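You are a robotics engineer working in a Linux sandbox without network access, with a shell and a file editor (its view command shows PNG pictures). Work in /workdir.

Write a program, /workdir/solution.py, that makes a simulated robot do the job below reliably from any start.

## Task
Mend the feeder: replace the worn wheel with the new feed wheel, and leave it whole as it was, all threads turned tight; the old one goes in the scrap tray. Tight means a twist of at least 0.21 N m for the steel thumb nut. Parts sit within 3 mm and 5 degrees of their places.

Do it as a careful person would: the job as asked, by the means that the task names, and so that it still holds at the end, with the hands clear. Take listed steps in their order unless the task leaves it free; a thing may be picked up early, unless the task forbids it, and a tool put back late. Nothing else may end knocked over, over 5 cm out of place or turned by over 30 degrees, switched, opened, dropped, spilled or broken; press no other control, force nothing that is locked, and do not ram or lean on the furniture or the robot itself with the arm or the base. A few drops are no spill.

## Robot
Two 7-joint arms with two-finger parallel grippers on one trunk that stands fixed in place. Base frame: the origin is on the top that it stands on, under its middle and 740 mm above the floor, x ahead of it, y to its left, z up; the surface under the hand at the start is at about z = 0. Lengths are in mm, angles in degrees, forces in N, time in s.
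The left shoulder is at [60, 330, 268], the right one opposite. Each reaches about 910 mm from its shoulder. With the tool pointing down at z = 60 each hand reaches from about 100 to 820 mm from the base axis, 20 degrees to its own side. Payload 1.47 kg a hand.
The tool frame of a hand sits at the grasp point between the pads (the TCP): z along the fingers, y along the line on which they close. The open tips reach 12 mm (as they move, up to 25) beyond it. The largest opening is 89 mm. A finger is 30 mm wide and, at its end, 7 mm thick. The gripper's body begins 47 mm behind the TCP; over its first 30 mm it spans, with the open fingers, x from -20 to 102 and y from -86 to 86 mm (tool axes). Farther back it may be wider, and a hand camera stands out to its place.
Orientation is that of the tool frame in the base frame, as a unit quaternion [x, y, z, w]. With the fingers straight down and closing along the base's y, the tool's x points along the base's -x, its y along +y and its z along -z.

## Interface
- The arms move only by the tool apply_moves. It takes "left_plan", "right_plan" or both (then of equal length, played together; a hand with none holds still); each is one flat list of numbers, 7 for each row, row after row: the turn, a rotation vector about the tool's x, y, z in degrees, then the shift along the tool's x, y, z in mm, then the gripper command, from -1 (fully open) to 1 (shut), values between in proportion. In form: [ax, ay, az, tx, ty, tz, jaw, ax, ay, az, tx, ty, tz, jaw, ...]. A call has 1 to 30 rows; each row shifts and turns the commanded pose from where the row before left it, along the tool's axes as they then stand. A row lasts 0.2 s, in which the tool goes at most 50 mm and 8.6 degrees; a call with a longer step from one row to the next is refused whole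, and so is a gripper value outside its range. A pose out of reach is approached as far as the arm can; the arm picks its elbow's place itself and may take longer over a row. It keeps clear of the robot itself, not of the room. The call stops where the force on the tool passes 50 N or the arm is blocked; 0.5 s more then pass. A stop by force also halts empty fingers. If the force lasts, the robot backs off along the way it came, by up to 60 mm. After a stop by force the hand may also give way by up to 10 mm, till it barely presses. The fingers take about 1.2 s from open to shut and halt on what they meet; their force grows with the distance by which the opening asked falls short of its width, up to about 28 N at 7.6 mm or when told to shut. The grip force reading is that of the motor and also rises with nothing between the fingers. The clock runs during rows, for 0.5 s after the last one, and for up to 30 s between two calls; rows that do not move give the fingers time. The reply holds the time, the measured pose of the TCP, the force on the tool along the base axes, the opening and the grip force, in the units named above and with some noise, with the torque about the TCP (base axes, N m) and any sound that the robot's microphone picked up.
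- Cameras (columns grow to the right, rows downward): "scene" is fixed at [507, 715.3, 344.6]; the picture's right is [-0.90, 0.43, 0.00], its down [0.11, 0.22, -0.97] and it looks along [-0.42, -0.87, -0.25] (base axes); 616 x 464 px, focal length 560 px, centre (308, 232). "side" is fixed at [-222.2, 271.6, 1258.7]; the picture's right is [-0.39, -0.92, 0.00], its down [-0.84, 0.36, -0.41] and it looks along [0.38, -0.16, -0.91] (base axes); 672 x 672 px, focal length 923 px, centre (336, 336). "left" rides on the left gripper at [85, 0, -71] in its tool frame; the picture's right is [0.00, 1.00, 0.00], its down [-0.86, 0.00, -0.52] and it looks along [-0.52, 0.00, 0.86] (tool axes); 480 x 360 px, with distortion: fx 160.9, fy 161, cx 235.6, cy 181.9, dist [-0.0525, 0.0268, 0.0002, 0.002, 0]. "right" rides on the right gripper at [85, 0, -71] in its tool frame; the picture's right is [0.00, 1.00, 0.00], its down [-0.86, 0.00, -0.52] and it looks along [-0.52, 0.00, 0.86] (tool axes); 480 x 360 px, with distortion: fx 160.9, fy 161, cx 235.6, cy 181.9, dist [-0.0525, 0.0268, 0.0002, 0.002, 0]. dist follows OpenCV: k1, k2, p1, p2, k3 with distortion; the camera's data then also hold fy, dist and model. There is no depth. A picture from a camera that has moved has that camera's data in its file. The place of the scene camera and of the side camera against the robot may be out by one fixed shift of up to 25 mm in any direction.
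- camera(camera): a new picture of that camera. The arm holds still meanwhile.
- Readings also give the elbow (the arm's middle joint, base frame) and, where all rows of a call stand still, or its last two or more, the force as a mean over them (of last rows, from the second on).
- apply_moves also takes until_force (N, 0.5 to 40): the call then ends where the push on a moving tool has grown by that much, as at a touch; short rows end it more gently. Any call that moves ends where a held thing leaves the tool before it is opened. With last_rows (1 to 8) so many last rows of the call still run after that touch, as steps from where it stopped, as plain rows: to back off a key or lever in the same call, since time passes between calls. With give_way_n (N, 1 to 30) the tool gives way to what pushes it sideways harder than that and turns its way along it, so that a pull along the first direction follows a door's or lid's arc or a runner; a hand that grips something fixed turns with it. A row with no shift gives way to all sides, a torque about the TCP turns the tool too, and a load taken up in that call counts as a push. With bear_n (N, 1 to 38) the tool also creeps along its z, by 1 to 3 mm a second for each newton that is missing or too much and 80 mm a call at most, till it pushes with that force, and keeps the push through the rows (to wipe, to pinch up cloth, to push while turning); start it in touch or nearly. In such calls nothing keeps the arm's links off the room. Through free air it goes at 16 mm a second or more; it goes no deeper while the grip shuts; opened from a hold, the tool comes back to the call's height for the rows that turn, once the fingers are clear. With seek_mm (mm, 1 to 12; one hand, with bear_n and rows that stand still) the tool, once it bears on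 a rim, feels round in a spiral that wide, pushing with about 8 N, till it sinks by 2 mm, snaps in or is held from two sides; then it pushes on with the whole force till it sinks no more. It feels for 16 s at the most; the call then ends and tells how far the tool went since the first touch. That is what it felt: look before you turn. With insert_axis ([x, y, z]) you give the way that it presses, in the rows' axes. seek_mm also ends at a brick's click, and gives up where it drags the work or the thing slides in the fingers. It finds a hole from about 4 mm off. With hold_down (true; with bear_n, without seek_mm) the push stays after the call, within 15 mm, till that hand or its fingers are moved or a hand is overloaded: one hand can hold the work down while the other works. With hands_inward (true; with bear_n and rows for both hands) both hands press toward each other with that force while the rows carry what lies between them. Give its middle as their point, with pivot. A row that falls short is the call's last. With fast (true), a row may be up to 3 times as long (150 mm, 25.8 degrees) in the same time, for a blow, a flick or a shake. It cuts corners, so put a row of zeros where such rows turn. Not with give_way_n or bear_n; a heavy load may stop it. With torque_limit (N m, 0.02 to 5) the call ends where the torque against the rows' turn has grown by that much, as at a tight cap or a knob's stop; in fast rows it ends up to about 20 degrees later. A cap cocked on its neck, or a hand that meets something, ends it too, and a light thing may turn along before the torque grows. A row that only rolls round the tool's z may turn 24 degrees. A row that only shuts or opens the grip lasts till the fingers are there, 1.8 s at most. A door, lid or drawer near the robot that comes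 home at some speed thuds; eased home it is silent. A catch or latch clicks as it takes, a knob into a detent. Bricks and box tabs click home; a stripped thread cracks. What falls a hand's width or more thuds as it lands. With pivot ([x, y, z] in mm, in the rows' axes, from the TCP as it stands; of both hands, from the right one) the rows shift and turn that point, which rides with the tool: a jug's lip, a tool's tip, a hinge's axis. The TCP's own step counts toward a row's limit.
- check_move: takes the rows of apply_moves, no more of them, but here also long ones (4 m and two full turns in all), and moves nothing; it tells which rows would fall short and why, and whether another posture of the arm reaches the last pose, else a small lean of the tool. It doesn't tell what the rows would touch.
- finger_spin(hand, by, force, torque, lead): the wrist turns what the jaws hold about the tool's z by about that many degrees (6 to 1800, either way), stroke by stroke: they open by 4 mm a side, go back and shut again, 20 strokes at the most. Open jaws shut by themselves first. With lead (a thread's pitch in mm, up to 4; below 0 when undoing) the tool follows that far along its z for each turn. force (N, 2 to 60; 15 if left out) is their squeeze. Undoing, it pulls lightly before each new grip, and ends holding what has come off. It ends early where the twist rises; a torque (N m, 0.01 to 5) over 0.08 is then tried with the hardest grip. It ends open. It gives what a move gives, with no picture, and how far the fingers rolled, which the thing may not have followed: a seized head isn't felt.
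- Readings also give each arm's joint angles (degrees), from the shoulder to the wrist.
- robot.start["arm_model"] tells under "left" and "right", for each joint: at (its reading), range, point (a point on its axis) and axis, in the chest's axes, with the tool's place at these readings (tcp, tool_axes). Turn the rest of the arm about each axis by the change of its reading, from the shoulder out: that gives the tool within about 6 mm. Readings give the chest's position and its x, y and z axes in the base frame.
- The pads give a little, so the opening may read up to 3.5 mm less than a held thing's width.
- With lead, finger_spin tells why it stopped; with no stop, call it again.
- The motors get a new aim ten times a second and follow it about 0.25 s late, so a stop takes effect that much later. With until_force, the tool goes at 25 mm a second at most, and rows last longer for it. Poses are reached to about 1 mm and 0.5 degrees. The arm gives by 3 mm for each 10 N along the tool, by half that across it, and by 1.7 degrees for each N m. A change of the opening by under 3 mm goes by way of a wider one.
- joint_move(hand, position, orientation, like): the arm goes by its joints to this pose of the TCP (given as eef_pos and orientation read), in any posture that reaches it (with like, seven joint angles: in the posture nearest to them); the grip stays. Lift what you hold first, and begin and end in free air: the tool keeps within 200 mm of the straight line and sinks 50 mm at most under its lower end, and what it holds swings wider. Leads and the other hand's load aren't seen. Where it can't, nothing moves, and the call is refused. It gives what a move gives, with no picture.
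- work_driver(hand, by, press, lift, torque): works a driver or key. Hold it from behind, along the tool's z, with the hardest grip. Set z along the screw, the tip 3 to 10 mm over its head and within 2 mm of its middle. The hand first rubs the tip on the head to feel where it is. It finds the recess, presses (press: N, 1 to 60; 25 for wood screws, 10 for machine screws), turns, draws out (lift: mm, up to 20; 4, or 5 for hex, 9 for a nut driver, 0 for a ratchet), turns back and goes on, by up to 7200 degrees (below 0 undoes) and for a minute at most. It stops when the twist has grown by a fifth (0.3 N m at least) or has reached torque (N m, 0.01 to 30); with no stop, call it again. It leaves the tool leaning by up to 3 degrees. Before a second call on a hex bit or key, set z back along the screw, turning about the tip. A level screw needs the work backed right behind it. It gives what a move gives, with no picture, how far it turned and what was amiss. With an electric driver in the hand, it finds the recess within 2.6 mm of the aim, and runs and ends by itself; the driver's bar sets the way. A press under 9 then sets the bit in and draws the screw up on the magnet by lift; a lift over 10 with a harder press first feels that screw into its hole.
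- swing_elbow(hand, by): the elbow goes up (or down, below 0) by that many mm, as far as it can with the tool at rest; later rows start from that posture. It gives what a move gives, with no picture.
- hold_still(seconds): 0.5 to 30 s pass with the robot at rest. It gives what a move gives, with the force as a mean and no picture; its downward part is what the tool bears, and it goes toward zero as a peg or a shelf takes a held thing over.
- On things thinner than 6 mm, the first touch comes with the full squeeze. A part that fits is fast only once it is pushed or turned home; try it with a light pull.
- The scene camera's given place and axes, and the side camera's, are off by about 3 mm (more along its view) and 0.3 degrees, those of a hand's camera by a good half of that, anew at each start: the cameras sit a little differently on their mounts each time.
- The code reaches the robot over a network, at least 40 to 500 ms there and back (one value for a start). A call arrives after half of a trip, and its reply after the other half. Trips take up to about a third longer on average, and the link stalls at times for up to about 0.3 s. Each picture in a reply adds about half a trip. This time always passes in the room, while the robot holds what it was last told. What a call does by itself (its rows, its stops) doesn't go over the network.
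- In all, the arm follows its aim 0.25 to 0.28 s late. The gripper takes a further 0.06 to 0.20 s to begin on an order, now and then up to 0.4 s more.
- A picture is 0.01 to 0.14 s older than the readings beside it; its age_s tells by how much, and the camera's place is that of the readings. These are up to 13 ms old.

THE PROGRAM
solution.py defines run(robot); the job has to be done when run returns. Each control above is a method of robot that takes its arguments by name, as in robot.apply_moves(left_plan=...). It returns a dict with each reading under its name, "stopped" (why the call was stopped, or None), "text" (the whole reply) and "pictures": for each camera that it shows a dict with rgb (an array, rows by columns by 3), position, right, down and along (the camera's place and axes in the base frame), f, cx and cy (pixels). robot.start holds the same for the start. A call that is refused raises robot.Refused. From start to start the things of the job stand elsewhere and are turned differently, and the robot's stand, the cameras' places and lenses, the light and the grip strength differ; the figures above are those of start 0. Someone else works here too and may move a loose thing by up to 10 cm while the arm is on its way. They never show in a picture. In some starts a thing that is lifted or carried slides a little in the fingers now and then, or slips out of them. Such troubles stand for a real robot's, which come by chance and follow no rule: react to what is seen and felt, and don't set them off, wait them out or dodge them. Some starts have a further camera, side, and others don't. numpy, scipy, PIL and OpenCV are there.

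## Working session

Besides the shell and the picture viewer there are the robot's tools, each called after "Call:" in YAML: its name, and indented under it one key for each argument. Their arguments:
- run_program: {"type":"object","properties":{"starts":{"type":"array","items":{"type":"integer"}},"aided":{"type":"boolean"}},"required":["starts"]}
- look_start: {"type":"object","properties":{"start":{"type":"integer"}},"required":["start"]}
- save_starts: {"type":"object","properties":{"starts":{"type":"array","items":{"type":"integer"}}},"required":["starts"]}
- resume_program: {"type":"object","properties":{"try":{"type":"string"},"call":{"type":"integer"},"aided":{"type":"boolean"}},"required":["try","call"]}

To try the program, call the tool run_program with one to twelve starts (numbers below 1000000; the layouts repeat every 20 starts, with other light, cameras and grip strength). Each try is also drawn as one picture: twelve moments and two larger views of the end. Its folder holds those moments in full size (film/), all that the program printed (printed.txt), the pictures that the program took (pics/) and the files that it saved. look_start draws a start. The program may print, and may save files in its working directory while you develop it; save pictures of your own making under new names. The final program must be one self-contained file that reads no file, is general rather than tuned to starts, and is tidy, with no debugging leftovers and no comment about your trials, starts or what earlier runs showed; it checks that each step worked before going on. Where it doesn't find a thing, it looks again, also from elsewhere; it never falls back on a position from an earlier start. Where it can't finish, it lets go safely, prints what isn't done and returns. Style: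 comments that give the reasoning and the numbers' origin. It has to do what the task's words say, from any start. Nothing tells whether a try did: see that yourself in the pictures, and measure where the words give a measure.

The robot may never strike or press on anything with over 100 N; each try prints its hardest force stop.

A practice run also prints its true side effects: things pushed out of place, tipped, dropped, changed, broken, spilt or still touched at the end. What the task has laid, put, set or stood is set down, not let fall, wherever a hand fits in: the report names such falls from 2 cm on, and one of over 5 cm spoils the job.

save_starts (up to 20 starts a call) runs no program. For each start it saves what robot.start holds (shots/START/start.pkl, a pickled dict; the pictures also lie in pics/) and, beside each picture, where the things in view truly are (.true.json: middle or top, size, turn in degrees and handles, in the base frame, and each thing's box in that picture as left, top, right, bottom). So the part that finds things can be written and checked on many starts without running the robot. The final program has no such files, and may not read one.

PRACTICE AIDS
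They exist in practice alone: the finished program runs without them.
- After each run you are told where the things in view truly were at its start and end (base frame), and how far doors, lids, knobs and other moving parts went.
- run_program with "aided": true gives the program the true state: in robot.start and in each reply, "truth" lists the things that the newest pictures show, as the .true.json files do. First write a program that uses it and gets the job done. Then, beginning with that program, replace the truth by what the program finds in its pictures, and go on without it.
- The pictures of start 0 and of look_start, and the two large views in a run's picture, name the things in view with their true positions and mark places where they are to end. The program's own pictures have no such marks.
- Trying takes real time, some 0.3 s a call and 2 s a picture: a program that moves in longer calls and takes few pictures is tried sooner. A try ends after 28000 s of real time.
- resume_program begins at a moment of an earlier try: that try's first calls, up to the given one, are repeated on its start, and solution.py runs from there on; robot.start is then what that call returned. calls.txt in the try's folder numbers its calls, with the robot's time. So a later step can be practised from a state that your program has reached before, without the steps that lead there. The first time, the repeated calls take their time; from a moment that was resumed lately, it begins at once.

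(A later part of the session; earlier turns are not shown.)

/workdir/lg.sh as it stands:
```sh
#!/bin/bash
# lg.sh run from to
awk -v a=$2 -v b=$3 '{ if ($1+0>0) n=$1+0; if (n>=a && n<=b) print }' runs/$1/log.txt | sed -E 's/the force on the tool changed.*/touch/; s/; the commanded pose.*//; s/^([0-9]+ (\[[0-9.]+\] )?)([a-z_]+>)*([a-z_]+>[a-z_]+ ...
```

```bash
cd /workdir; grep -n "STOP" runs/049_start321/log.txt | grep -v "force on the tool changed\|torque" | cut -c1-420; n=$(grep "STOP" runs/049_start321/log.txt | grep -v "force on the tool changed\|torque" | head -1 | cut -d' ' -f1); ./lg.sh 049_start321 $((n-14)) $((n+6)) 220 | grep -v PIC; echo; ./lg.sh 049_start312 255 272 330
```

```text
209:215 [381.4] put_on>seek [269.9, 180.4, 73.8] h1.6 tl [0.1 0. ] F [0.3, -0.8, 1.2] Tz -0.01 w 52.0 g 27.1 J 22,-27,16,170,12,36,28 STOP row 3 (left hand): it sank and bears again, or is held from two sides; the commanded pose is now the measured one {'the left tool went since the first touch': [0.5, 0.5, 0.0], 'stopped in row 3 (left hand)': 'it sank and bears again, or is held from two sides; the commanded pose i
234:240 [418.3] put_on>seek [270.0, 180.7, 95.5] h-0.2 tl [-0.1 -0.3] F [-0.8, -1.5, 0.1] Tz -0.03 w 22.0 g 28.5 J 22,-32,16,169,13,42,26 STOP row 3 (left hand): it sank and bears again, or is held from two sides; the commanded pose is now the measured one {'the left tool went since the first touch': [0.5, 1.2, -0.1], 'stopped in row 3 (left hand)': 'it sank and bears again, or is held from two sides; the commanded p
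281:287 [481.6] screw_on>start_thread>seek [259.0, 107.3, 124.1] h12.1 tl [0.1 0.6] F [3.2, -4.4, -2.4] Tz -0.01 w 25.7 g 28.3 J 36,-25,13,159,7,46,55 STOP row 3 (left hand): the force on the tool passed its limit at 50 N (the readings are from after the stop); the commanded {'the left tool went since the first touch': [-2.6, -0.4, -2.1], 'stopped in row 3 (left hand)': 'the force on the tool passed its limit at 50 N
348:353 [598.8] screw_on>start_thread>seek [261.5, 251.9, 124.8] h38.9 tl [ 0.2 -0.2] F [0.4, 0.1, 0.7] Tz -0.03 w 25.6 g 27.8 J 9,-50,14,173,13,57,50 STOP row 3 (left hand): it sank and bears again, or is held from two sides; the commanded pose is now the measured one {'the left tool went since the first touch': [0.0, 0.1, -0.1], 'stopped in row 3 (left hand)': 'it sank and bears again, or is held from two sides; th
201 [353.4] reach_round>settle>move [162.2, 30.3, 49.2] h-16.7 tl [-0.1  0. ] F [-0.3, -0.1, 0.7] w 66.5 J 34,-9,40,160,13,28,45  
202 [354.2] reach_round>settle>move [161.0, 30.9, 48.9] h-16.8 tl [-0.  -0.1] F [-0.4, 0.5, -0.1] w 66.5 J 34,-9,40,160,13,28,45  
203 [356.5] take>reach_round>feel [160.4, 31.2, 26.7] h-16.8 tl [-0.1 -0.1] F [0.3, -0.1, 1.0] w 66.5 J 31,-3,41,161,6,22,50  
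204 [357.4] reach_round>settle>move [161.2, 30.2, 26.0] h-16.8 tl [0.4 0.2] F [-0.7, -0.7, -0.6] w 66.5 J 31,-3,42,160,4,22,52  
205 [359.3] take>close_on>jaws [161.3, 30.3, 26.1] h-16.7 tl [0.5 0. ] F [1.1, 0.1, -0.6] w 52.0 J 31,-3,42,160,4,22,52  
206 [360.8] pick_up>take>feel [161.6, 30.4, 38.0] h-16.7 tl [0.6 0. ] F [0.4, 0.4, -1.5] w 52.0 J 33,-6,41,160,9,25,49  
207 [362.3] travel>rise>move [160.3, 30.5, 137.0] h-16.7 tl [0.5 0. ] F [-1.3, -0.1, -1.4] w 52.0 J 39,-27,34,155,19,50,40  
208 [364.6] carry_to>travel>move [269.5, 180.3, 136.0] h-0.0 tl [-0.2  0.1] F [0.3, -0.1, -1.6] w 52.0 J 23,-38,14,165,11,53,27  
210 [365.8] lower_to_pin>settle>move [268.8, 179.0, 125.2] h1.9 tl [ 0.  -0.2] F [-0.6, 0.0, -2.3] w 52.0 J 23,-37,15,166,12,50,29  
211 [366.6] lower_to_pin>settle>move [268.0, 180.6, 125.9] h1.9 tl [ 0.  -0.2] F [-1.2, 0.3, -0.7] w 52.0 J 22,-37,14,166,12,50,29  
212 [368.5] put_on>lower_to_pin>feel [268.5, 180.2, 115.1] h1.9 tl [ 0.  -0.2] F [-0.5, 0.3, -1.3] w 52.0 J 23,-36,15,167,12,48,29  
213 [372.2] put_on>feel [269.3, 180.1, 88.4] h1.9 tl [ 0.  -0.1] F [2.3, 0.7, -2.3] w 52.0 J 22,-30,16,169,12,40,29 STOP row 15 (left hand): touch
214 [373.2] put_on>feel [269.3, 180.1, 88.3] h1.9 tl [ 0.  -0.2] F [0.4, 0.5, -0.9] w 52.0 J 22,-30,16,169,12,40,29 STOP row 2 (left hand): touch
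215 [381.4] put_on>seek [269.9, 180.4, 73.8] h1.6 tl [0.1 0. ] F [0.3, -0.8, 1.2] w 52.0 J 22,-27,16,170,12,36,28 STOP row 3 (left hand): it sank and bears again, or is held from two sides
216 [382.5] put_on>feel [269.9, 180.4, 73.8] h1.7 tl [0.1 0. ] F [0.3, 0.0, 0.8] w 52.0 J 22,-27,16,170,12,36,29 STOP row 3 (left hand): touch
217 [383.8] put_on>jaws [269.8, 180.4, 73.8] h1.7 tl [0.1 0. ] F [-0.3, 0.6, -0.7] w 66.8 J 22,-27,16,170,12,36,29  
218 [385.1] travel>rise>move [270.5, 180.2, 170.6] h1.7 tl [ 0.2 -0.1] F [-0.2, -0.5, 0.1] w 66.8 J 22,-42,13,161,10,60,28  
219 [386.0] sits>travel>move [270.3, 180.3, 170.7] h1.7 tl [0.1 0. ] F [0.6, 0.0, 0.9] w 66.8 J 22,-42,13,161,10,60,28  
## CHECK feed wheel [ 0.29  0.33 -0.15] 0.0 0.66

255 [484.0] put_on>feel [219.1, 179.9, 95.1] h0.0 tl [0.2 0. ] F [0.4, 1.2, 0.2] w 21.7 J 24,-46,25,175,23,50,27 STOP row 2 (left hand): touch
256 [485.5] put_on>jaws [218.2, 179.5, 94.9] h0.0 tl [0.2 0. ] F [0.6, -0.4, -0.2] w 35.7 J 25,-46,25,175,23,50,27  
257 [486.7] travel>rise>move [218.4, 179.4, 171.0] h-0.0 tl [ 0.3 -0.2] F [0.1, 0.2, 1.0] w 35.7 J 23,-56,20,167,18,68,28  
258 [487.8] sits>travel>move [218.6, 179.5, 171.2] h0.5 tl [-0.2 -0.2] F [0.8, -0.3, -0.1] w 35.7 J 22,-56,20,166,18,69,28  
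259 put_on>sits>look PIC 19 [(' cover', 244, 485, 14, 40, 0), (' wheel', 220, 180, 57, 89, 0), ('collar', 219, 180, 75, -99, 0), ('collar', 273, 180, 75, -90, 0), ('mb nut', 290, 365, 8, -4, 0), ('mb nut', 334, 21, 8, 18, 0), (' wheel', 250, -196, 13, 132, 0), ('p tray', 253, -194, 14, -68, 0)]
## CHECK collar [ 0.02 -0.01  4.9 ] 0.0 0.46
261 [491.6] pick_up>travel>move [239.6, 486.5, 171.0] h40.0 tl [0.  0.3] F [-0.1, 0.6, -0.2] w 39.8 J -23,-49,-17,164,-15,64,12  
262 pick_up>still_there>look PIC 20 [(' cover', 244, 485, 14, 40, 0), (' wheel', 220, 180, 57, 89, 0), ('collar', 219, 180, 75, -99, 0), ('collar', 273, 180, 75, -90, 0), ('mb nut', 290, 365, 8, -4, 0), ('mb nut', 334, 21, 8, 18, 0), (' wheel', 250, -196, 13, 132, 0)]
263 [493.6] fetch>pick_up>move [242.0, 488.0, 83.0] h40.3 tl [-0.1  0.1] F [0.5, 0.2, 0.2] w 39.8 J -24,-34,-22,172,-18,42,12  
264 pick_up>still_there>look PIC 21 [(' cover', 244, 485, 14, 40, 0), (' wheel', 220, 180, 57, 89, 0), ('collar', 273, 180, 75, -90, 0), ('mb nut', 290, 365, 8, -4, 0), ('mb nut', 334, 21, 8, 18, 0), (' wheel', 250, -196, 13, 132, 0)]
265 [495.3] reach_round>settle>move [242.0, 487.0, 63.7] h40.3 tl [-0.   0.1] F [-0.3, -0.3, 0.2] w 39.8 J -24,-29,-22,174,-19,36,12  
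266 [496.4] reach_round>settle>move [241.3, 486.8, 64.5] h39.8 tl [ 0.2 -0.3] F [0.5, -0.1, -0.2] w 39.8 J -24,-30,-23,174,-19,36,11  
267 [499.4] take>reach_round>feel [242.5, 487.4, 32.5] h39.8 tl [ 0.1 -0.3] F [-0.2, -0.8, -0.7] w 39.8 J -22,-19,-25,174,-19,25,11  
268 [500.5] reach_round>settle>move [240.6, 486.7, 32.8] h40.2 tl [-0.1  0.2] F [-0.7, 0.0, 0.1] w 39.8 J -24,-20,-24,175,-20,25,12  
269 [502.3] take>close_on>jaws [240.6, 486.6, 32.7] h40.2 tl [-0.1  0.2] F [-0.6, -0.6, -0.2] w 0.0 J -23,-20,-24,175,-20,25,12  
## Trouble: the fingers did not close on the cover.
270 [504.1] recover>jaws [240.6, 486.6, 32.6] h40.2 tl [-0.1  0.2] F [-0.1, -0.1, 0.1] w 12.1 J -23,-20,-24,175,-20,25,12  
271 [510.6] recover>feel [240.4, 484.7, 170.7] h40.2 tl [0.1 0.1] F [-0.4, -0.2, -0.1] w 12.1 J -22,-49,-18,164,-15,64,13  
272 [512.4] recover>unfold>unfold [240.6, 483.1, 349.7] h40.2 tl [0.  0.3] F [0.0, 0.2, -0.5] w 12.1 J -20,-49,-11,135,-9,93,12  
```

```bash
cd /workdir; grep -nE "scrap" runs/049_start315/log.txt | sed -E 's/the force on the tool changed.*/touch/' | cut -c1-250 | tail -22; grep "p tray" runs/049_start315/log.txt | sed -E "s/^([0-9]+ [a-z_>]+).*\('p tray', ([^)]*)\).*/\1 \2/" | awk '{k=$3 $4; if (k!=p) print; p=k}'; cat q1.py
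```

```text
206:213 [378.6] scrap>lift_off>travel>move [270.7, 128.1, 171.7] h0.3 tl [-0.1 -0. ] F [0.4, -1.1, -0.2] Tz -0.03 w 65.9 g 0.0 J 39,-32,5,156,3,56,41  
207:214 [379.7] scrap>lift_off>take>reach_round>settle>move [270.3, 130.8, 96.7] h0.2 tl [-0.2  0.3] F [-0.3, 0.2, 1.5] Tz -0.03 w 65.9 g 0.1 J 38,-22,6,163,4,40,41  
208:215 [380.6] scrap>lift_off>take>reach_round>settle>move [270.3, 129.0, 96.4] h-0.3 tl [ 0.2 -0.3] F [-0.6, 0.1, 0.3] Tz 0.0 w 65.9 g 0.1 J 38,-23,6,163,4,39,40  
209:216 [382.9] scrap>lift_off>take>reach_round>feel [270.4, 129.7, 74.8] h-0.3 tl [ 0.2 -0.3] F [-0.5, 1.7, -0.7] Tz 0.02 w 65.9 g 0.0 J 38,-18,6,164,4,34,40  
210:217 [384.9] scrap>lift_off>take>close_on>jaws [270.6, 129.7, 75.1] h-0.3 tl [ 0.2 -0.3] F [0.7, -0.4, 0.1] Tz -0.02 w 52.1 g 28.2 J 38,-18,6,164,4,34,40  
211:218 [388.2] scrap>lift_off>take>feel [270.3, 130.4, 125.1] h-0.3 tl [ 0.2 -0.3] F [-0.1, 0.1, -1.3] Tz 0.03 w 52.1 g 27.1 J 38,-28,6,161,4,46,40  
212:219 [389.1] scrap>lay_in_tray>carry_over>choose>rise>move [269.5, 128.7, 137.5] h-0.3 tl [ 0.2 -0.3] F [0.2, -0.3, -0.4] Tz 0.0 w 52.1 g 27.3 J 38,-29,6,160,4,49,40  
213:221 [392.9] scrap>lay_in_tray>carry_over>carry_to>travel>move [195.7, -172.1, 137.5] h-85.5 tl [ 0.4 -0.2] F [-0.5, -0.8, -1.2] Tz 0.02 w 52.1 g 27.9 J 57,16,20,114,-7,51,-6  
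214:222 [394.0] scrap>lay_in_tray>rise>move [195.1, -173.1, 169.6] h-85.4 tl [ 0.4 -0.4] F [1.7, 0.0, -2.2] Tz 0.0 w 52.1 g 27.5 J 56,13,20,111,-6,56,-6  
215:223 scrap>lay_in_tray>look PIC 17 [(' cover', 392, 367, 14, 6, 0), (' wheel', 324, -79, 9, -161, 0), ('mb nut', 275, 306, 8, 90, 0), ('mb nut', 304, -151, 8, -77, 0), (' wheel', 195, -172, 151, -175, 0), ('p tray', 186, -180, 14, 34, 0)]
216:225 [395.5] scrap>lay_in_tray>carry_over>carry_to>travel>move [187.3, -181.4, 169.8] h-85.9 tl [-0.1 -0.2] F [0.2, 0.2, -1.5] Tz -0.02 w 52.1 g 27.7 J 57,15,20,109,-6,57,-6  
217:226 [396.6] scrap>lay_in_tray>carry_over>carry_to>travel>move [185.8, -182.3, 137.8] h-85.9 tl [-0.1 -0.1] F [0.2, 0.1, -1.4] Tz 0.06 w 52.1 g 27.7 J 61,17,17,111,-6,52,-6  
218:227 [397.7] scrap>lay_in_tray>rise>move [184.9, -181.2, 169.5] h-85.9 tl [-0.2 -0. ] F [-0.5, -1.3, -1.4] Tz 0.02 w 52.1 g 27.7 J 60,15,18,109,-5,57,-6  
219:228 scrap>lay_in_tray>look PIC 18 [(' cover', 392, 367, 14, 6, 0), (' wheel', 324, -79, 9, -161, 0), ('mb nut', 275, 306, 8, 90, 0), ('mb nut', 304, -151, 8, -77, 0), (' wheel', 185, -181, 152, -176, 0), ('p tray', 186, -180, 14, 34, 0)]
220:229 [398.9] scrap>lay_in_tray>carry_to>travel>move [186.4, -181.9, 170.0] h-85.9 tl [-0.1 -0.1] F [0.3, 0.6, -0.8] Tz 0.03 w 52.1 g 28.0 J 60,15,17,109,-5,57,-6  
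221:230 [400.0] scrap>lay_in_tray>carry_to>travel>move [187.4, -181.6, 137.3] h-86.2 tl [ 0.2 -0.5] F [-0.7, 0.2, -1.2] Tz 0.02 w 52.1 g 27.2 J 60,17,17,112,-6,51,-6  
222:231 [401.3] scrap>lay_in_tray>set_down>move [186.9, -180.2, 62.1] h-86.1 tl [-0.1 -0.2] F [0.5, 0.5, -0.4] Tz 0.01 w 52.1 g 27.5 J 61,24,16,115,-10,41,-3  
223:232 [405.0] scrap>lay_in_tray>set_down>feel [187.1, -181.6, 31.2] h-86.1 tl [ 0.  -0.3] F [0.8, -0.5, -0.3] Tz 0.0 w 52.1 g 27.3 J 62,28,15,115,-12,38,-2 STOP row 15 (left hand): touch
224:233 [406.5] scrap>lay_in_tray>set_down>feel [187.1, -181.5, 31.2] h-86.1 tl [ 0.  -0.2] F [-0.4, -0.9, 0.5] Tz -0.01 w 52.1 g 27.9 J 62,28,15,115,-12,38,-2 STOP row 4 (left hand): touch
225:234 [407.8] scrap>lay_in_tray>set_down>jaws [187.1, -181.5, 31.1] h-86.1 tl [ 0.  -0.2] F [-0.3, 0.9, 0.3] Tz 0.01 w 66.2 g 0.1 J 62,28,15,115,-12,38,-2  
226:235 [409.3] scrap>lay_in_tray>set_down>rise>move [187.7, -181.3, 170.9] h-86.1 tl [ 0.  -0.2] F [0.5, -0.3, 0.6] Tz 0.0 w 66.2 g 0.0 J 58,15,19,109,-6,57,-6  
227:236 scrap>look PIC 19 [(' cover', 392, 367, 14, 6, 0), (' wheel', 324, -79, 9, -161, 0), ('collar', 248, -41, 9, -154, 0), ('mb nut', 275, 306, 8, 90, 0), ('mb nut', 304, -151, 8, -77, 0), (' wheel', 187, -181, 13, -176, 0), ('p tray', 186, -180,
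9 survey>overviews>look_from>look 189, -177, 14, 35, 0
81 take_off>locate>views_round>look 186, -180, 14, 34, 0
import re,glob,sys,collections,numpy as np
rows=[]
for f in sorted(glob.glob('runs/0[23]*_start*/log.txt')):
    if int(f[5:8])<26: continue
    for l in open(f):
        m=re.match(r'(\d+) \[([\d.]+)\] (\S+) .* F \[([^\]]*)\]',l)
        if m:
            F=np.array(eval('['+m[4]+']')); rows.append((np.linalg.norm(F),f[5:-8],m[1],'>'.join([w for w in m[3].split('>') if not w.startswith('_')][-3:]),F,l[l.find('STOP'):].strip() if 'STOP' in l else ''))
rows.sort(key=lambda r:-r[0])
for r in rows[:50]: print(*r)
```

```bash
cd /workdir && ls && cat mk.sh && wc -l src/*.py solution.py good_v5.py && cmp solution.py good_v5.py
```

```text
__pycache__
clean.py
dev.py
e1.py
e10.py
e11.py
e12.py
e13.py
e2.py
e20.py
e21.py
e3.py
e30.py
e31.py
e32.py
e33.py
e4.py
e40.py
e41.py
e42.py
e43.py
e44.py
e45.py
e5.py
e50.py
e51.py
e52.py
e53.py
e54.py
e6.py
e7.py
e8.py
e9.py
ed.py
fk.py
fk2.py
fk3.py
fk4.py
good_v5.py
l1.py
l2.py
l3.py
l4.py
lg.sh
lib0.py
lib1.py
mk.sh
mont.py
per.py
pics
pk.py
pr.sh
q1.py
runs
s1.py
shots
solution.py
src
src_v1
src_v2
src_v3
src_v4
src_v5
start0
t1.py
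t2.py
t3.py
t4.py
t5.py
t6.py
t7.py
t8.py
tab.py
tb.py
u1.py
u2.py
u3.py
u4.py
u5.py
u6.py
u7.py
v
w1.py
x1.py
x2.py
x3.py
x4.py
x5.py
x6.py
x7.py
y1.py
y2.py
y3.py
y4.py
y5.py
y6.py
y7.py
y8.py
z1.py
z2.py
z3.py
#!/bin/bash
cd /workdir
cat src/a_head.py src/b_see.py src/c_arm.py src/d_job.py > dev.py
grep -vE "^\s*print\('[A-Z]{4,}'" dev.py > clean.py
if [ "$1" = clean ]; then cp clean.py solution.py; else cat dev.py src/z_dbg.py $1 > solution.py; fi
python3 -m py_compile solution.py && python3 -m pyflakes clean.py 2>/dev/null; wc -l solution.py
   222 src/a_head.py
   369 src/b_see.py
   279 src/c_arm.py
   751 src/d_job.py
    52 src/z_dbg.py
    34 src/z_drop.py
    13 src/z_p1.py
    10 src/z_p2.py
    15 src/z_probe.py
  1593 solution.py
  1593 good_v5.py
  4931 total
```

```bash
cd /workdir && cat src/a_head.py src/b_see.py
```

```text
"""Mend the wire feeder: swap the worn wheel for the new feed wheel.

The order is the leaflet's, first backward and then forward: thumb nuts, cover and collar come
off and are parked on the table, the worn wheel goes into the scrap tray, then the new wheel,
the collar, the cover and the nuts go on. The left hand does all of it and sees with its own
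camera; the right arm waits at the side.

Lengths are in mm, angles in degrees, forces in N, twists in N m, all in the base frame unless
said otherwise. The hand's attitude is given by its yaw (where its camera side points, seen from
above) and its lean about the line on which the fingers close (0 is straight down; above 0 the
camera side is raised).
"""
from contextlib import suppress
from dataclasses import dataclass
from functools import partial
from itertools import product

import cv2
import numpy as np
from scipy.ndimage import distance_transform_edt, gaussian_filter1d, map_coordinates
from scipy.optimize import least_squares
from scipy.spatial.transform import Rotation


class Mishap(Exception):
    """A step did not work out; it may be tried again."""


# -------------------------------------------------------------------------------------- geometry

def wrap(angle, period=360.):
    return (angle + period / 2) % period - period / 2


def bearing(vector):
    return np.degrees(np.arctan2(vector[1], vector[0]))


def apart(a, b):
    """The distance between points, seen from above."""
    return np.linalg.norm(np.asarray(a)[..., :2] - np.asarray(b)[..., :2], axis=-1)


def grid(xs, ys):
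    return np.stack(np.meshgrid(xs, ys, indexing='ij'), -1)


def at_height(xy, z):
    xy = np.asarray(xy, float)[..., :2]
    return np.concatenate([xy, np.broadcast_to(z, xy.shape[:-1])[..., None]], -1)


def ring(radius, count=48):
    angles = np.linspace(0, 2 * np.pi, count, endpoint=False)
    return radius * np.stack([np.cos(angles), np.sin(angles)], -1)


def disc(radius, bottom, top, middle=(0, 0)):
    return np.vstack([at_height(ring(radius, 24) + middle, z) for z in (bottom, top)])


def box(xs, ys, zs):
    return np.array(list(product(xs, ys, zs)), float)


class Pose:
    """A frame, given by its origin and by how it is turned about z, then its y, then its x."""

    def __init__(self, place, yaw=0., pitch=0., roll=0., axes=None):
        self.place = np.array(place, float)
        self.axes = Rotation.from_euler('ZYX', [yaw, pitch, roll], degrees=True).as_matrix() \
            if axes is None else axes

    def __call__(self, points):
        """Where points lie that are given in this frame."""
        return self.place + np.asarray(points, float) @ self.axes.T

    def __matmul__(self, other):
        return Pose(self(other.place), axes=self.axes @ other.axes)

    def inverse(self):
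        return Pose(-self.place @ self.axes, axes=self.axes.T)

    def moved(self, shift=(0, 0, 0), turn=(0, 0, 0)):
        """Shifted, and turned about its origin by a rotation vector, both in the base's axes."""
        turn = Rotation.from_rotvec(np.array(turn, float), degrees=True).as_matrix()
        return Pose(self.place + shift, axes=turn @ self.axes)

    def putting(self, point, place):
        """Shifted so that a point given in this frame lies at a place."""
        return self.moved(place - self(point))

    @property
    def z(self):
        return self.place[2]

    @property
    def yaw(self):
        return bearing(self.axes[:, 0])

    @property
    def lean(self):
        return np.degrees(np.arcsin(np.clip(self.axes[2, 0], -1, 1)))

    @property
    def tilt(self):
        return np.degrees(np.arccos(np.clip(self.axes[2, 2], -1, 1)))


def hand_pose(place, yaw, lean=0., bank=0.):
    return Pose(place, yaw, -lean, 180 + bank)


# ------------------------------------------------------------------------------------ the things

# All sizes were measured with the hand camera and by touch. A solid is a list of convex pieces.
# The feeder's own frame has the origin on the table under the cover's middle, x toward the motor.
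SHAFT = (-23., 0.)       # the feed wheel's; the corners of its hex point along x
STUDS = ((-31., -72.), (-31., 72.))
SHAFT_TOP, STUD_TOP = 87., 97.
ROLLER_COLLAR = disc(11, 66, SHAFT_TOP, (30, 0))
DECK_TOP = box((-74, 63), (-95, 95), (43,))
FEEDER = [box((-85, 70), (-111, 111), (0, 8)),                        # foot plate
          box((-74, 63), (-95, 95), (8, 43)),                         # deck
          box((60, 136), (-24, 24), (0, 56)),                         # motor
          box((-4, 11), (42, 95), (43, 62)),                          # wire guides
          box((-4, 11), (-95, -42), (43, 62)),
          disc(26, 48, 66, (30, 0)), ROLLER_COLLAR,                   # pinch roller
          disc(8, 43, 48, SHAFT), disc(4, 48, SHAFT_TOP, SHAFT),
          *(disc(7, 43, 84, stud) for stud in STUDS), *(disc(3, 84, STUD_TOP, stud) for stud in STUDS)]
COVER_SIZE = (98., 180.)
HUB_RADIUS = 16.3        # the wheels' steel hub
BORE_RADIUS = 7.         # halfway between the flats and the corners of their hex bore
# The leaflet stands loose behind the motor and leans back. Its frame has the origin in the middle
# of its lower edge and x to the back.
LEAFLET_LENGTH, LEAFLET_TOP, LEAFLET_SLOPE = 420., 265., np.tan(np.radians(60))
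TRAY_SIZE = (110., 130.)
TRAY_RIM, TRAY_FLOOR = 28., 4.
TRAY = [box((-55, 55), (-65, 65), (0, TRAY_FLOOR)),
        *(box((51 * s, 55 * s), (-65, 65), (0, TRAY_RIM)) for s in (1, -1)),
        *(box((-55, 55), (61 * s, 65 * s), (0, TRAY_RIM)) for s in (1, -1))]
# The mast, the plate at its foot, and each arm's flange and column, as high as the fingers are;
# farther up the robot keeps clear of itself.
MAST = [disc(50, 0, 115), box((0, 78), (-36, 36), (0, 115))]
ROBOT = MAST + [disc(r, 0, top, (60, y)) for y in (330, -330) for r, top in ((63, 8), (49, 115))]
WALL_X = 580.            # the wall behind the table is at least this far off

TIGHT = 0.21         # what the task asks of a thumb nut
THREAD_PITCH = 1.    # M6
THREAD_TURNS = 6.5   # from the stud's tip to the cover

# Lowest and highest hue (degrees), saturation and value, once the picture is balanced so that the
# green mat has its usual colour MAT.
MAT = (80., 108., 96.)
COLOURS = {'mat': ((115, .14, .12), (190, 1, 9)),
           'yellow': ((40, .3, .3), (72, 1, 9)),
           'brass': ((33, .3, .06), (66, 1, 9)),
           'glaring brass': ((40, .07, .8), (70, 1, 9)),
           'orange': ((12, .45, .22), (39, 1, 9)),
           'brown': ((11, .2, .08), (34, .62, .62)),
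           'red': ((-20, .35, .15), (10, 1, 9))}


@dataclass(eq=False)
class Part:
    """A part's own frame has the origin in the middle of its underside.

    Its state is one of
      mounted  on its shaft or studs
      loose    upright on the mat
      astray   found in any other place or attitude
      held     in the hand, in a known way
      askew    in the hand, but it may sit anyhow
      lost     it has to be looked for
    """
    name: str
    colour: str
    solid: list          # the first piece is the one that shows its colour from above
    width: float         # between the pads
    seat: tuple          # its place in the feeder's frame
    state: str = 'mounted'
    pose: Pose = None    # as last seen or left
    hold: Pose = None    # its pose in the tool's frame, while in the hand
    turns: float = 0.    # of a nut on its stud: how far it is from the cover

    def __post_init__(self):
        self.points = np.vstack(self.solid)
        self.middle = self.solid[0].mean(0)
        self.bottom, self.top = self.solid[0][:, 2].min(), self.solid[0][:, 2].max()
        self.radius = apart(self.points, (0, 0)).max()
        self.is_nut, self.is_cover = self.colour == 'black', self.colour == 'yellow'
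        self.is_wheel = self.colour in ('orange', 'brown')
        # A fallen cover may be taken the wrong way round, which puts its handle 7 mm off.
        self.opening = self.width + (28 if self.is_cover else 14)
        # The turn after which it is the same again; the wheels have a hex bore.
        self.period = 360 if self.is_cover else 60 if self.is_wheel else 1
        # The line along which the pads touch it, drawn into its middle.
        handle = self.solid[-1].mean(0)[:2], self.top, self.solid[-1][:, 2].max()
        xy, low, high = handle if self.is_cover else ((0, 0), self.bottom, self.top)
        self.spine = np.linspace((*xy, low), (*xy, high), 5)
        # The pitches at which it can rest on a level floor; at 50 a nut leans on head and neck.
        self.rests = (0,) if self.is_cover else (0, 50, 90, 180) if self.is_nut else (0, 90)

    @property
    def placed(self):
        return self.state in ('mounted', 'loose', 'astray')

    def lowest(self, pose):
        return pose(self.points)[:, 2].min()


def feeder_parts():
    nut = [disc(14, 6, 16), disc(8.5, 0, 16)]   # knurled head and neck
    cover = [box((-49, 49), (-90, 90), (0, 4)), box((-2.5, 9.5), (-23, 23), (0, 27))]   # plate and handle
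    return [Part('first thumb nut', 'black', nut, 28, (*STUDS[0], 89)),
            Part('second thumb nut', 'black', nut, 28, (*STUDS[1], 89)),
            Part('cover', 'yellow', cover, 12, (0, 0, 84)),
            Part('collar', 'brass', [disc(11, 0, 17)], 22, (*SHAFT, 66)),
            Part('worn wheel', 'brown', [disc(26, 0, 18)], 52, (*SHAFT, 48)),
            Part('feed wheel', 'orange', [disc(26, 0, 18)], 52, (*SHAFT, 48), 'lost')]


# ---------------------------------------------------------------------------------------- seeing

# Where the wide open fingers are in the hand camera's picture.
OPEN_FINGERS = np.int32([[(155, 195), (190, 195), (190, 285), (70, 285)],
                         [(325, 195), (288, 195), (288, 285), (410, 285)]])


class View:
    """A picture of the hand camera, with the means to project points into it."""

    def __init__(self, picture, mount):
        rgb = picture['rgb'].astype(np.float32)
        rgb[280:] = 0   # the gripper's own body, which mirrors the mat
        # The mat fills much of every picture, so it serves as the grey card.
        hue, saturation, _ = cv2.split(cv2.cvtColor(rgb / 255, cv2.COLOR_RGB2HSV))
        mat = (hue > 100) & (hue < 190) & (saturation > .18)
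        if mat.mean() > .03:
            gains = np.float32(MAT) / np.median(rgb[mat], axis=0)
            rgb = np.minimum(rgb * gains, 255 * gains.min())   # what is burnt out stays white
        self.rgb = rgb / 255
        u, _, vt = np.linalg.svd(np.array([picture[k] for k in ('right', 'down', 'along')], float))
        self.given_axes, self.given_place = u @ vt, np.array(picture['position'], float)
        self.focal = np.array([picture['f'], picture.get('fy', picture['f'])])
        self.centre = np.array([picture['cx'], picture['cy']])
        self.distortion = picture.get('dist', np.zeros(5))
        self.set_mount(mount)

    def set_mount(self, mount):
        """mount: how the camera truly sits against its given pose; a shift and a turn, in its axes."""
        self.place = self.given_place + mount[:3] @ self.given_axes
        self.axes = Rotation.from_rotvec(mount[3:], degrees=True).as_matrix() @ self.given_axes

    def project(self, points):
        q = (points - self.place) @ self.axes.T
        depth = np.maximum(q[..., 2], 1.)
        x, y = q[..., 0] / depth, q[..., 1] / depth
        r2 = np.minimum(x * x + y * y, 4)   # beyond the picture's corners the lens model means nothing
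        k1, k2, p1, p2, k3 = self.distortion
        gain = 1 + r2 * (k1 + r2 * (k2 + r2 * k3))
        pixels = np.stack([x * gain + 2 * p1 * x * y + p2 * (r2 + 2 * x * x),
                           y * gain + 2 * p2 * x * y + p1 * (r2 + 2 * y * y)], -1)
        return pixels * self.focal + self.centre

    def colours(self, points):
        """The colours seen at a 2-D array of points; black outside the picture."""
        return sample(self.rgb, self.project(points))

    def contrast(self, colour):
        """A grey picture in which things of this colour stand out from what is round them."""
        if colour == 'brass':
            # Its top is often far brighter than its side, so brightness is divided out.
            return (self.rgb[..., 0] - self.rgb[..., 2]) / (self.rgb.sum(-1) + .1)
        if colour == 'brown':
            # It lies between the green of the mat and the red of the tray, so only the hue tells.
            return cv2.GaussianBlur(np.float32(coloured(self.rgb, colour)), (0, 0), .8)
        weights = {'yellow': (.5, .5, -1), 'orange': (1, -.5, -.5), 'black': (0, -1, 0)}[colour]
        # The lens blurs light, not grey levels; with this power an edge stays where it is.
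        return self.rgb ** 1.4 @ np.float32(weights)


def sample(picture, pixels):
    return cv2.remap(picture, np.ascontiguousarray(pixels, np.float32), None, cv2.INTER_LINEAR)


def coloured(rgb, colour):
    hsv = cv2.cvtColor(rgb, cv2.COLOR_RGB2HSV)
    if colour == 'black':
        # Black steel may shine grey, but it is never as green or as bright as the mat.
        value = hsv[..., 2]
        return (value > .005) & (value < .42) & (rgb[..., 1] - rgb[..., 0] < .02 + .08 * value) \
            & (rgb[..., 0] - rgb[..., 2] < .04)
    hsv[..., 0] = (hsv[..., 0] + 60) % 360 - 60
    return np.any([np.all((hsv >= low) & (hsv <= high), -1)
                   for name, (low, high) in COLOURS.items() if name.endswith(colour)], 0)


def patches(view, colour, z, near, reach, step):
    """The box round each patch of a colour, taken to lie at z: middle, short and long side, the
    short side's bearing, and how much of the box the patch's hull fills."""
    k = np.arange(-reach, reach, step)
    points = grid(near[0] + k, near[1] + k)
    mask = coloured(view.colours(at_height(points, z)), colour).astype(np.uint8)
    mask = cv2.morphologyEx(mask, cv2.MORPH_OPEN, np.ones((3, 3), np.uint8))
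    for contour in cv2.findContours(mask, cv2.RETR_EXTERNAL, cv2.CHAIN_APPROX_SIMPLE)[0]:
        hull = cv2.convexHull(points[contour[:, 0, 1], contour[:, 0, 0]].astype(np.float32))
        middle, (a, b), angle = cv2.minAreaRect(hull)
        if min(a, b) > 8:
            yield (np.array(middle), min(a, b) + step, max(a, b) + step,
                   angle if a < b else angle + 90, cv2.contourArea(hull) / (a * b))


def circles(middle, radii, count=48):
    """Level circles round a point, one in each row."""
    return middle + at_height([ring(radius, count) for radius in radii], 0)


def share(view, colour, points):
    return coloured(view.colours(points), colour).mean()


def outline_of(part):
    """Points along the edges of a part's top face, in its frame; their outward normals; how far
    the side face goes down from each; and 1 or -1 as the part's colour lies inside or outside."""
    thickness = part.top - part.bottom
    if part.is_cover:
        a, b = np.array(COVER_SIZE) / 2
        rows = [(s * a, t, s, 0, thickness, 1) for s in (1, -1) for t in np.arange(4 - b, b - 3, 3)]
        rows += [(t, s * b, 0, s, thickness, 1) for s in (1, -1) for t in np.arange(4 - a, a - 3, 3)]
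< truncated lines 331-339 >
... pose):
    """Where an outline lies in a picture, and the direction there in which the part's colour ends."""
    points, normals, depth, sense = outline
    points, normals, up = pose(points), normals @ pose.axes.T, pose.axes[:, 2]
    # Where the camera sees a side face, the silhouette is that face's lower edge.
    facing = np.sum((view.place - points) * normals, 1) > 0
    points -= (facing * depth)[:, None] * up
    pixels = view.project(points)
    along = view.project(points + .05 * np.cross(up, normals)) - pixels
    along /= np.maximum(np.linalg.norm(along, axis=1, keepdims=True), 1e-9)
    return pixels, along[:, ::-1] * (-1, 1) * sense[:, None]


def edges_near(contrast, pixels, directions, reach):
    """The steepest fall of a contrast picture within reach (px) of each point, and which are real."""
    offsets = np.arange(-reach - 2, reach + 2.1, .25)
    line = pixels[:, None] + offsets[:, None] * directions[:, None]
    profile = map_coordinates(contrast, [line[..., 1], line[..., 0]], order=1, cval=np.nan)
    fall = -4 * gaussian_filter1d(profile, 3, axis=1, order=1, mode='nearest')
    in_picture = np.isfinite(fall).all(1)
    fall = np.nan_to_num(fall)
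    peak = 8 + np.argmax(fall[:, 8:-8], 1)
    a, b, c = (fall[np.arange(len(fall)), peak + i] for i in (-1, 0, 1))
    # A hidden stretch of the outline shows only noise, far weaker than the stretches in view.
    real = in_picture & (b >= np.maximum(a, c)) & (b > max(.008, .2 * np.percentile(b, 80)))
    offset = offsets[peak] + .125 * (a - c) / np.minimum(a - 2 * b + c, -1e-9)
    return pixels + offset[:, None] * directions, real


def fit_edges(views, part, guess, doubt, calibrate=False):
    """Fit the outline of a part whose pose is nearly known to its edges in one or more pictures.

    doubt: how far the guess may be off along and about x, y and z. Returns the pose, the share of
    the outline that was found within half a pixel, and (with calibrate) the camera's mount.
    """
    outline = outline_of(part)
    contrasts = [view.contrast(part.colour) for view in views]
    # Unknown are the pose, how far blur moves all edges outward (px), and perhaps the mount, which
    # the robot's description puts within about 2 mm and 0.2 degrees.
    doubt = np.r_[doubt, .3, [2, 2, 2, .25, .25, .25] * calibrate]

    def predict(x):
        for view in views:
            if calibrate:
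                view.set_mount(x[7:])
            yield outline_in(view, outline, guess.moved(x[:3], x[3:6]))

    def misses(x):
        return np.concatenate([(np.sum((edge - pixels) * directions, 1) - x[6])[real]
                               for (edge, real), (pixels, directions) in zip(found, predict(x))])

    def rough_cost(u):
        return np.r_[misses(u * doubt), u]

    def fine_cost(u):
        # Edges are good to a quarter pixel; the logarithm keeps false ones from pulling.
        miss = misses(u * doubt) / .25
        return np.r_[.5 * np.sign(miss) * np.sqrt(np.log1p(miss ** 2)), u]

    u = np.zeros(len(doubt))
    for reach in (7, 4, 2, 2) if part.is_cover else (4, 3, 2):
        found = [edges_near(c, *where, reach) for c, where in zip(contrasts, predict(u * doubt))]
        # A rough start has many points far from their edges, so first let all of them pull.
        if reach > 2:
            u = least_squares(rough_cost, u, loss='soft_l1').x
        u = least_squares(fine_cost, u).x
    x = u * doubt
    return guess.moved(x[:3], x[3:6]), np.sum(np.abs(misses(x)) < .5) / (len(outline[0]) * len(views)), x[7:]


def by_its_bore(view, wheel, pose):
    """A wheel's pose turned so that its x points at a corner of the hex bore. On a circle between
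    flats and corners the bore shows six times, so the phase of the sixth harmonic tells."""
    grey = view.colours(pose(circles((0, 0, wheel.top), BORE_RADIUS + np.array([-.4, 0, .4]), 72))).mean((0, 2))
    darkness = -np.minimum(grey, np.percentile(grey, 70))   # without the glints on the bore's edge
    return pose @ Pose((0, 0, 0), -np.degrees(np.angle(np.fft.rfft(darkness)[6])) / 6)


def spot_cover(view, cover, floor, near):
    """The pose of the cover lying flat on this level, if the picture shows all of it, or None."""
    for middle, short, long, yaw, fill in patches(view, 'yellow', floor + cover.top, near, 450, 2.):
        # The steel deck mirrors the cover and may add to the patch.
        if -16 < short - COVER_SIZE[0] < 36 and -16 < long - COVER_SIZE[1] < 36 and fill > .8:
            pose, found, _ = fit_edges([view], cover, Pose([*middle, floor], yaw), (5, 5, 0, 0, 0, 3))
            # The stud holes, or the nuts over them, tell its one long side from the other.
            poses = pose, pose @ Pose((0, 0, 0), 180)
            holes = np.vstack([circles((*stud, cover.top), (1, 2, 3)) for stud in STUDS])
            light = [view.colours(way(holes)).mean() for way in poses]
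            if found > .3 and 0 < min(light) < .85 * max(light):
                return poses[np.argmin(light)]
    return None


def spot_round(view, part, floor, near, reach):
    """The poses of the round parts of this kind that stand upright on this level, nearest first."""
    size = 2 * part.radius
    guesses = [near[:2]]
    for middle, short, long, _, _ in patches(view, part.colour, floor + part.middle[2], near, reach, 1.):
        # Seen aslant, a part looks longer by its height times the slant.
        slant = apart(middle, view.place) / view.place[2]
        if .7 * size < short < 1.25 * size and long < 1.25 * size + part.top * slant:
            guesses.append(middle)
    poses = []
    for guess in guesses:
        pose, found, _ = fit_edges([view], part, Pose([*guess, floor]), (5, 5, 0, 0, 0, 0))
        face = pose(circles((0, 0, part.top), part.radius * np.array([.72, .8])))
        beyond = part.radius + part.top * apart(guess, view.place) / view.place[2]
        # The leaflet shows all these parts too, but on white paper.
        if found > .3 and share(view, part.colour, face) > .4 \
                and share(view, 'red' if floor else 'mat', circles(pose.place, (beyond + 6, beyond + 12))) > .25:
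            poses.append(by_its_bore(view, part, pose) if part.is_wheel else pose)
    return sorted(poses, key=lambda pose: apart(pose.place, near))


def spot_tray(view):
    """The tray's pose and whether all of it is in view, or None."""
    best = None
    for middle, short, long, yaw, _ in patches(view, 'red', TRAY_RIM, view.place, 500, 2.):
        # The near walls add some 5 mm to the rim's size.
        error = abs(short - 5 - TRAY_SIZE[0]) + abs(long - 5 - TRAY_SIZE[1])
        if short > 60 and error < 80 and (best is None or error < best[0]):
            best = error, Pose([*middle, 0], yaw)
    return best and (best[1], best[0] < 18)


def on_leaflet(ys, zs):
    return np.array([(z / LEAFLET_SLOPE, y, z) for y, z in product(ys, zs)])


def spot_leaflet(views, feeder):
    """The leaflet's pose: that in which the mat ends along its lower and its sloping edges."""
    mats = [np.float32(coloured(view.rgb, 'mat')) for view in views]

    def rim(inset):
        end = LEAFLET_LENGTH / 2 - inset
        lower = on_leaflet(np.linspace(-end, end, 15), (0,)) + (inset, 0, 0)
        return np.vstack([lower, on_leaflet((-end, end), range(20, 120, 20))])

    # Guesses of x, y and yaw: first coarse ones all over the room behind the motor, then fine ones.
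    best = np.array([*feeder((200, 0, 0))[:2], 0])
    for steps, inset in ((10, 25, 3), 16), ((2, 5, .5), 4):
        guesses = best + steps * box(range(-9, 10), range(-12, 13), range(-8, 9))
        axes, scores = Rotation.from_euler('Z', guesses[:, 2:], degrees=True).as_matrix(), 0
        for sign, (view, mat) in product((1, -1), zip(views, mats)):
            points = at_height(guesses, 0)[:, None] + rim(-sign * inset) @ axes.transpose(0, 2, 1)
            scores += sign * sample(mat, view.project(points)).sum(1)
        best = guesses[scores > scores.max() - 1].mean(0)
    return Pose(at_height(best, 0), best[2])


class Search:
    """The search for a part that may lie anyhow, in pictures from several sides.

    A guess is a row of the part's middle, yaw, pitch and roll. Its score is the share of its
    silhouette that runs along an edge with the part's colour inside; about 0.8 if it is right.
    """

    def __init__(self, part, views, scenery, ground):
        """scenery: convex pieces, lowest first, each with whether it might be taken for the part.
        ground: tells how high the known things reach at some points."""
        self.part, self.views, self.ground, self.masks = part, views, ground, []
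        self.random = np.random.default_rng()
        for view in views:
            blank = np.zeros(view.rgb.shape[:2], np.float32)
            for points, alike in scenery:
                cv2.fillConvexPoly(blank, cv2.convexHull(np.int32(view.project(points).round())), float(alike))
            cv2.fillPoly(blank, OPEN_FINGERS, 1.)
            self.masks.append(cv2.GaussianBlur(coloured(view.rgb, part.colour) * (1 - blank), (0, 0), .7))
        if part.is_cover:
            corners = np.array([(1, -1), (1, 1), (-1, 1), (-1, -1)]) * COVER_SIZE / 2
            sides = np.linspace(corners, np.roll(corners, -1, 0), 9, axis=1).reshape(-1, 2)
            rims, normals = [at_height(sides, z) for z in (part.bottom, part.top)], np.repeat(ring(1, 4), 9, 0)
        else:
            # Their edges are rounded, so they look a little smaller than they are.
            rims, normals = part.points.reshape(-1, 24, 3), ring(1, 24)
            rims = rims - at_height(.4 * normals, 0) + np.sign(part.middle - rims) * (0, 0, 1.2)
        self.rims, self.normals = np.array(rims) - part.middle, at_height(normals, 0)

    def slopes(self, view, blur):
        """For each pixel the direction in which the part's colour falls off, of length 1 on an edge."""
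        # The new wheel's side may lie in deep shade, like that of the collar.
        contrast = view.contrast('brass' if self.part.colour == 'orange' else self.part.colour)
        slope = -np.dstack(np.gradient(cv2.GaussianBlur(contrast, (0, 0), blur))[::-1])
        size = 2 * int(2 * blur) + 3
        steepest = cv2.dilate(np.linalg.norm(slope, axis=-1), np.ones((size, size)))
        return slope / (steepest + .004 / blur)[..., None]   # the added slope is that of the grain

    def silhouettes(self, view, middles, axes):
        """In each direction round the part's axis, the pixel of the rim that stands out farthest."""
        to_camera = (view.place - middles)[:, None] @ axes - self.rims[0]
        outward = self.normals * np.abs(to_camera[..., 2:])
        outward[..., 2] = -np.sign(to_camera[..., 2]) * np.sum(to_camera * self.normals, -1)
        farthest = np.einsum('gnk,rnk->gnr', outward, self.rims).argmax(-1)
        points = self.rims[farthest, np.arange(len(self.normals))]
        return view.project(middles[:, None] + points @ axes.transpose(0, 2, 1))

    def scores(self, guesses, slopes):
        axes, scores = Rotation.from_euler('ZYX', guesses[:, 3:], degrees=True).as_matrix(), []
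        inset = .15 if self.part.is_wheel else .25   # a wheel's colour is only that of its tyre
        for view, slope, mask in zip(self.views, slopes, self.masks):
            corners = self.silhouettes(view, guesses[:, :3], axes)
            sides = corners - np.roll(corners, 1, 1)
            edge, normals = corners - sides / 2, sides[..., ::-1] * (1, -1)
            radii = edge - edge.mean(1, keepdims=True)
            normals *= np.sign(np.sum(normals * radii, (1, 2), keepdims=True))
            fits = np.maximum(np.sum(sample(slope, edge) * normals, -1), 0) * sample(mask, edge - inset * radii)
            scores.append(fits.sum(1) / (np.linalg.norm(sides, axis=-1).sum(1) + 1e-6))
        points = guesses[:, None, :3] + self.rims.reshape(-1, 3)[::2] @ axes.transpose(0, 2, 1)
        sunk = np.max(self.ground(points) - points[..., 2], 1)
        # In all but its three best pictures it may be hidden, but it can't be inside another thing.
        return np.sort(scores, 0)[-3:].mean(0) - .03 * np.clip(sunk - 3, 0, 12)

    def climb(self, guesses, free=1):
        """Better the best guesses by small steps at random, in ever sharper pictures. Returns the
        score and pose of the very best. free: 1 for each column that may change."""
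        radius = self.part.radius
        coarse = max(1, radius / 26)
        for keep, blur, step in ((200, 2.5 * coarse, 4 * coarse), (50, 2, 3), (20, .8, 1), (10, .8, .4)):
            slopes = [self.slopes(view, blur) for view in self.views]
            guesses = guesses[np.argsort(-self.scores(guesses, slopes))[:keep]]
            for _ in range(8):
                shape = len(guesses), 1000 // keep
                steps = self.random.normal(0, step, (*shape, 6)) * np.linspace(0, 1, shape[1])[:, None]
                tried = guesses[:, None] + steps * np.repeat((1, 120 / radius), 3) * free
                scores = self.scores(tried.reshape(-1, 6), slopes).reshape(shape)
                guesses = tried[np.arange(len(tried)), scores.argmax(1)]
        best = guesses[scores.max(1).argmax()]
        return scores.max(), Pose((0, 0, 0), *best[3:]).putting(self.part.middle, best[:3])

    def anyhow(self, places, count=4000):
        """The best pose in any attitude, starting from those places at which its colour shows."""
        # A spot of about its size counts, a wide expanse of the colour does not.
        spots = [np.subtract(*(cv2.GaussianBlur(mask, (0, 0), k * self.part.radius) for k in (.25, .75)))
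                 for mask in self.masks]
        votes = sum(sample(spot.clip(0), view.project(places)) for view, spot in zip(self.views, spots))
        votes = votes.ravel().astype(float) ** 4 + 1e-12
        middles = self.random.choice(places.reshape(-1, 3), count, p=votes / votes.sum())
        widest = (180, 35, 35) if self.part.is_cover else (180, 180, 0)
        return self.climb(np.c_[middles, self.random.uniform(-1, 1, (count, 3)) * widest])

    def resting(self, near, floor, pitch):
        """The best pose near a point among those that rest on a level floor with this pitch."""
        part, pose = self.part, Pose((0, 0, 0), 0, pitch)
        z = floor + pose(part.middle)[2] - part.lowest(pose) - 1.2 * np.sin(np.radians(pitch))   # on a rounded edge
        guesses = np.array([(*near[:2], z, yaw, pitch, 0) for yaw in range(0, 360, 15)])
        score, pose = self.climb(guesses, (1, 1, 0, 1, 0, 0))
        if part.colour == 'brass' and pitch == 0:
            # Its silhouette is much the same in any attitude, but only upright it shows its dark bore.
            greys = [view.colours(pose(circles((0, 0, part.top), (1, 7.5)))).mean((1, 2)) for view in self.views]
            score += .15 * np.mean([bore < .7 * face for bore, face in greys]) - .05
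        return score, pose
```

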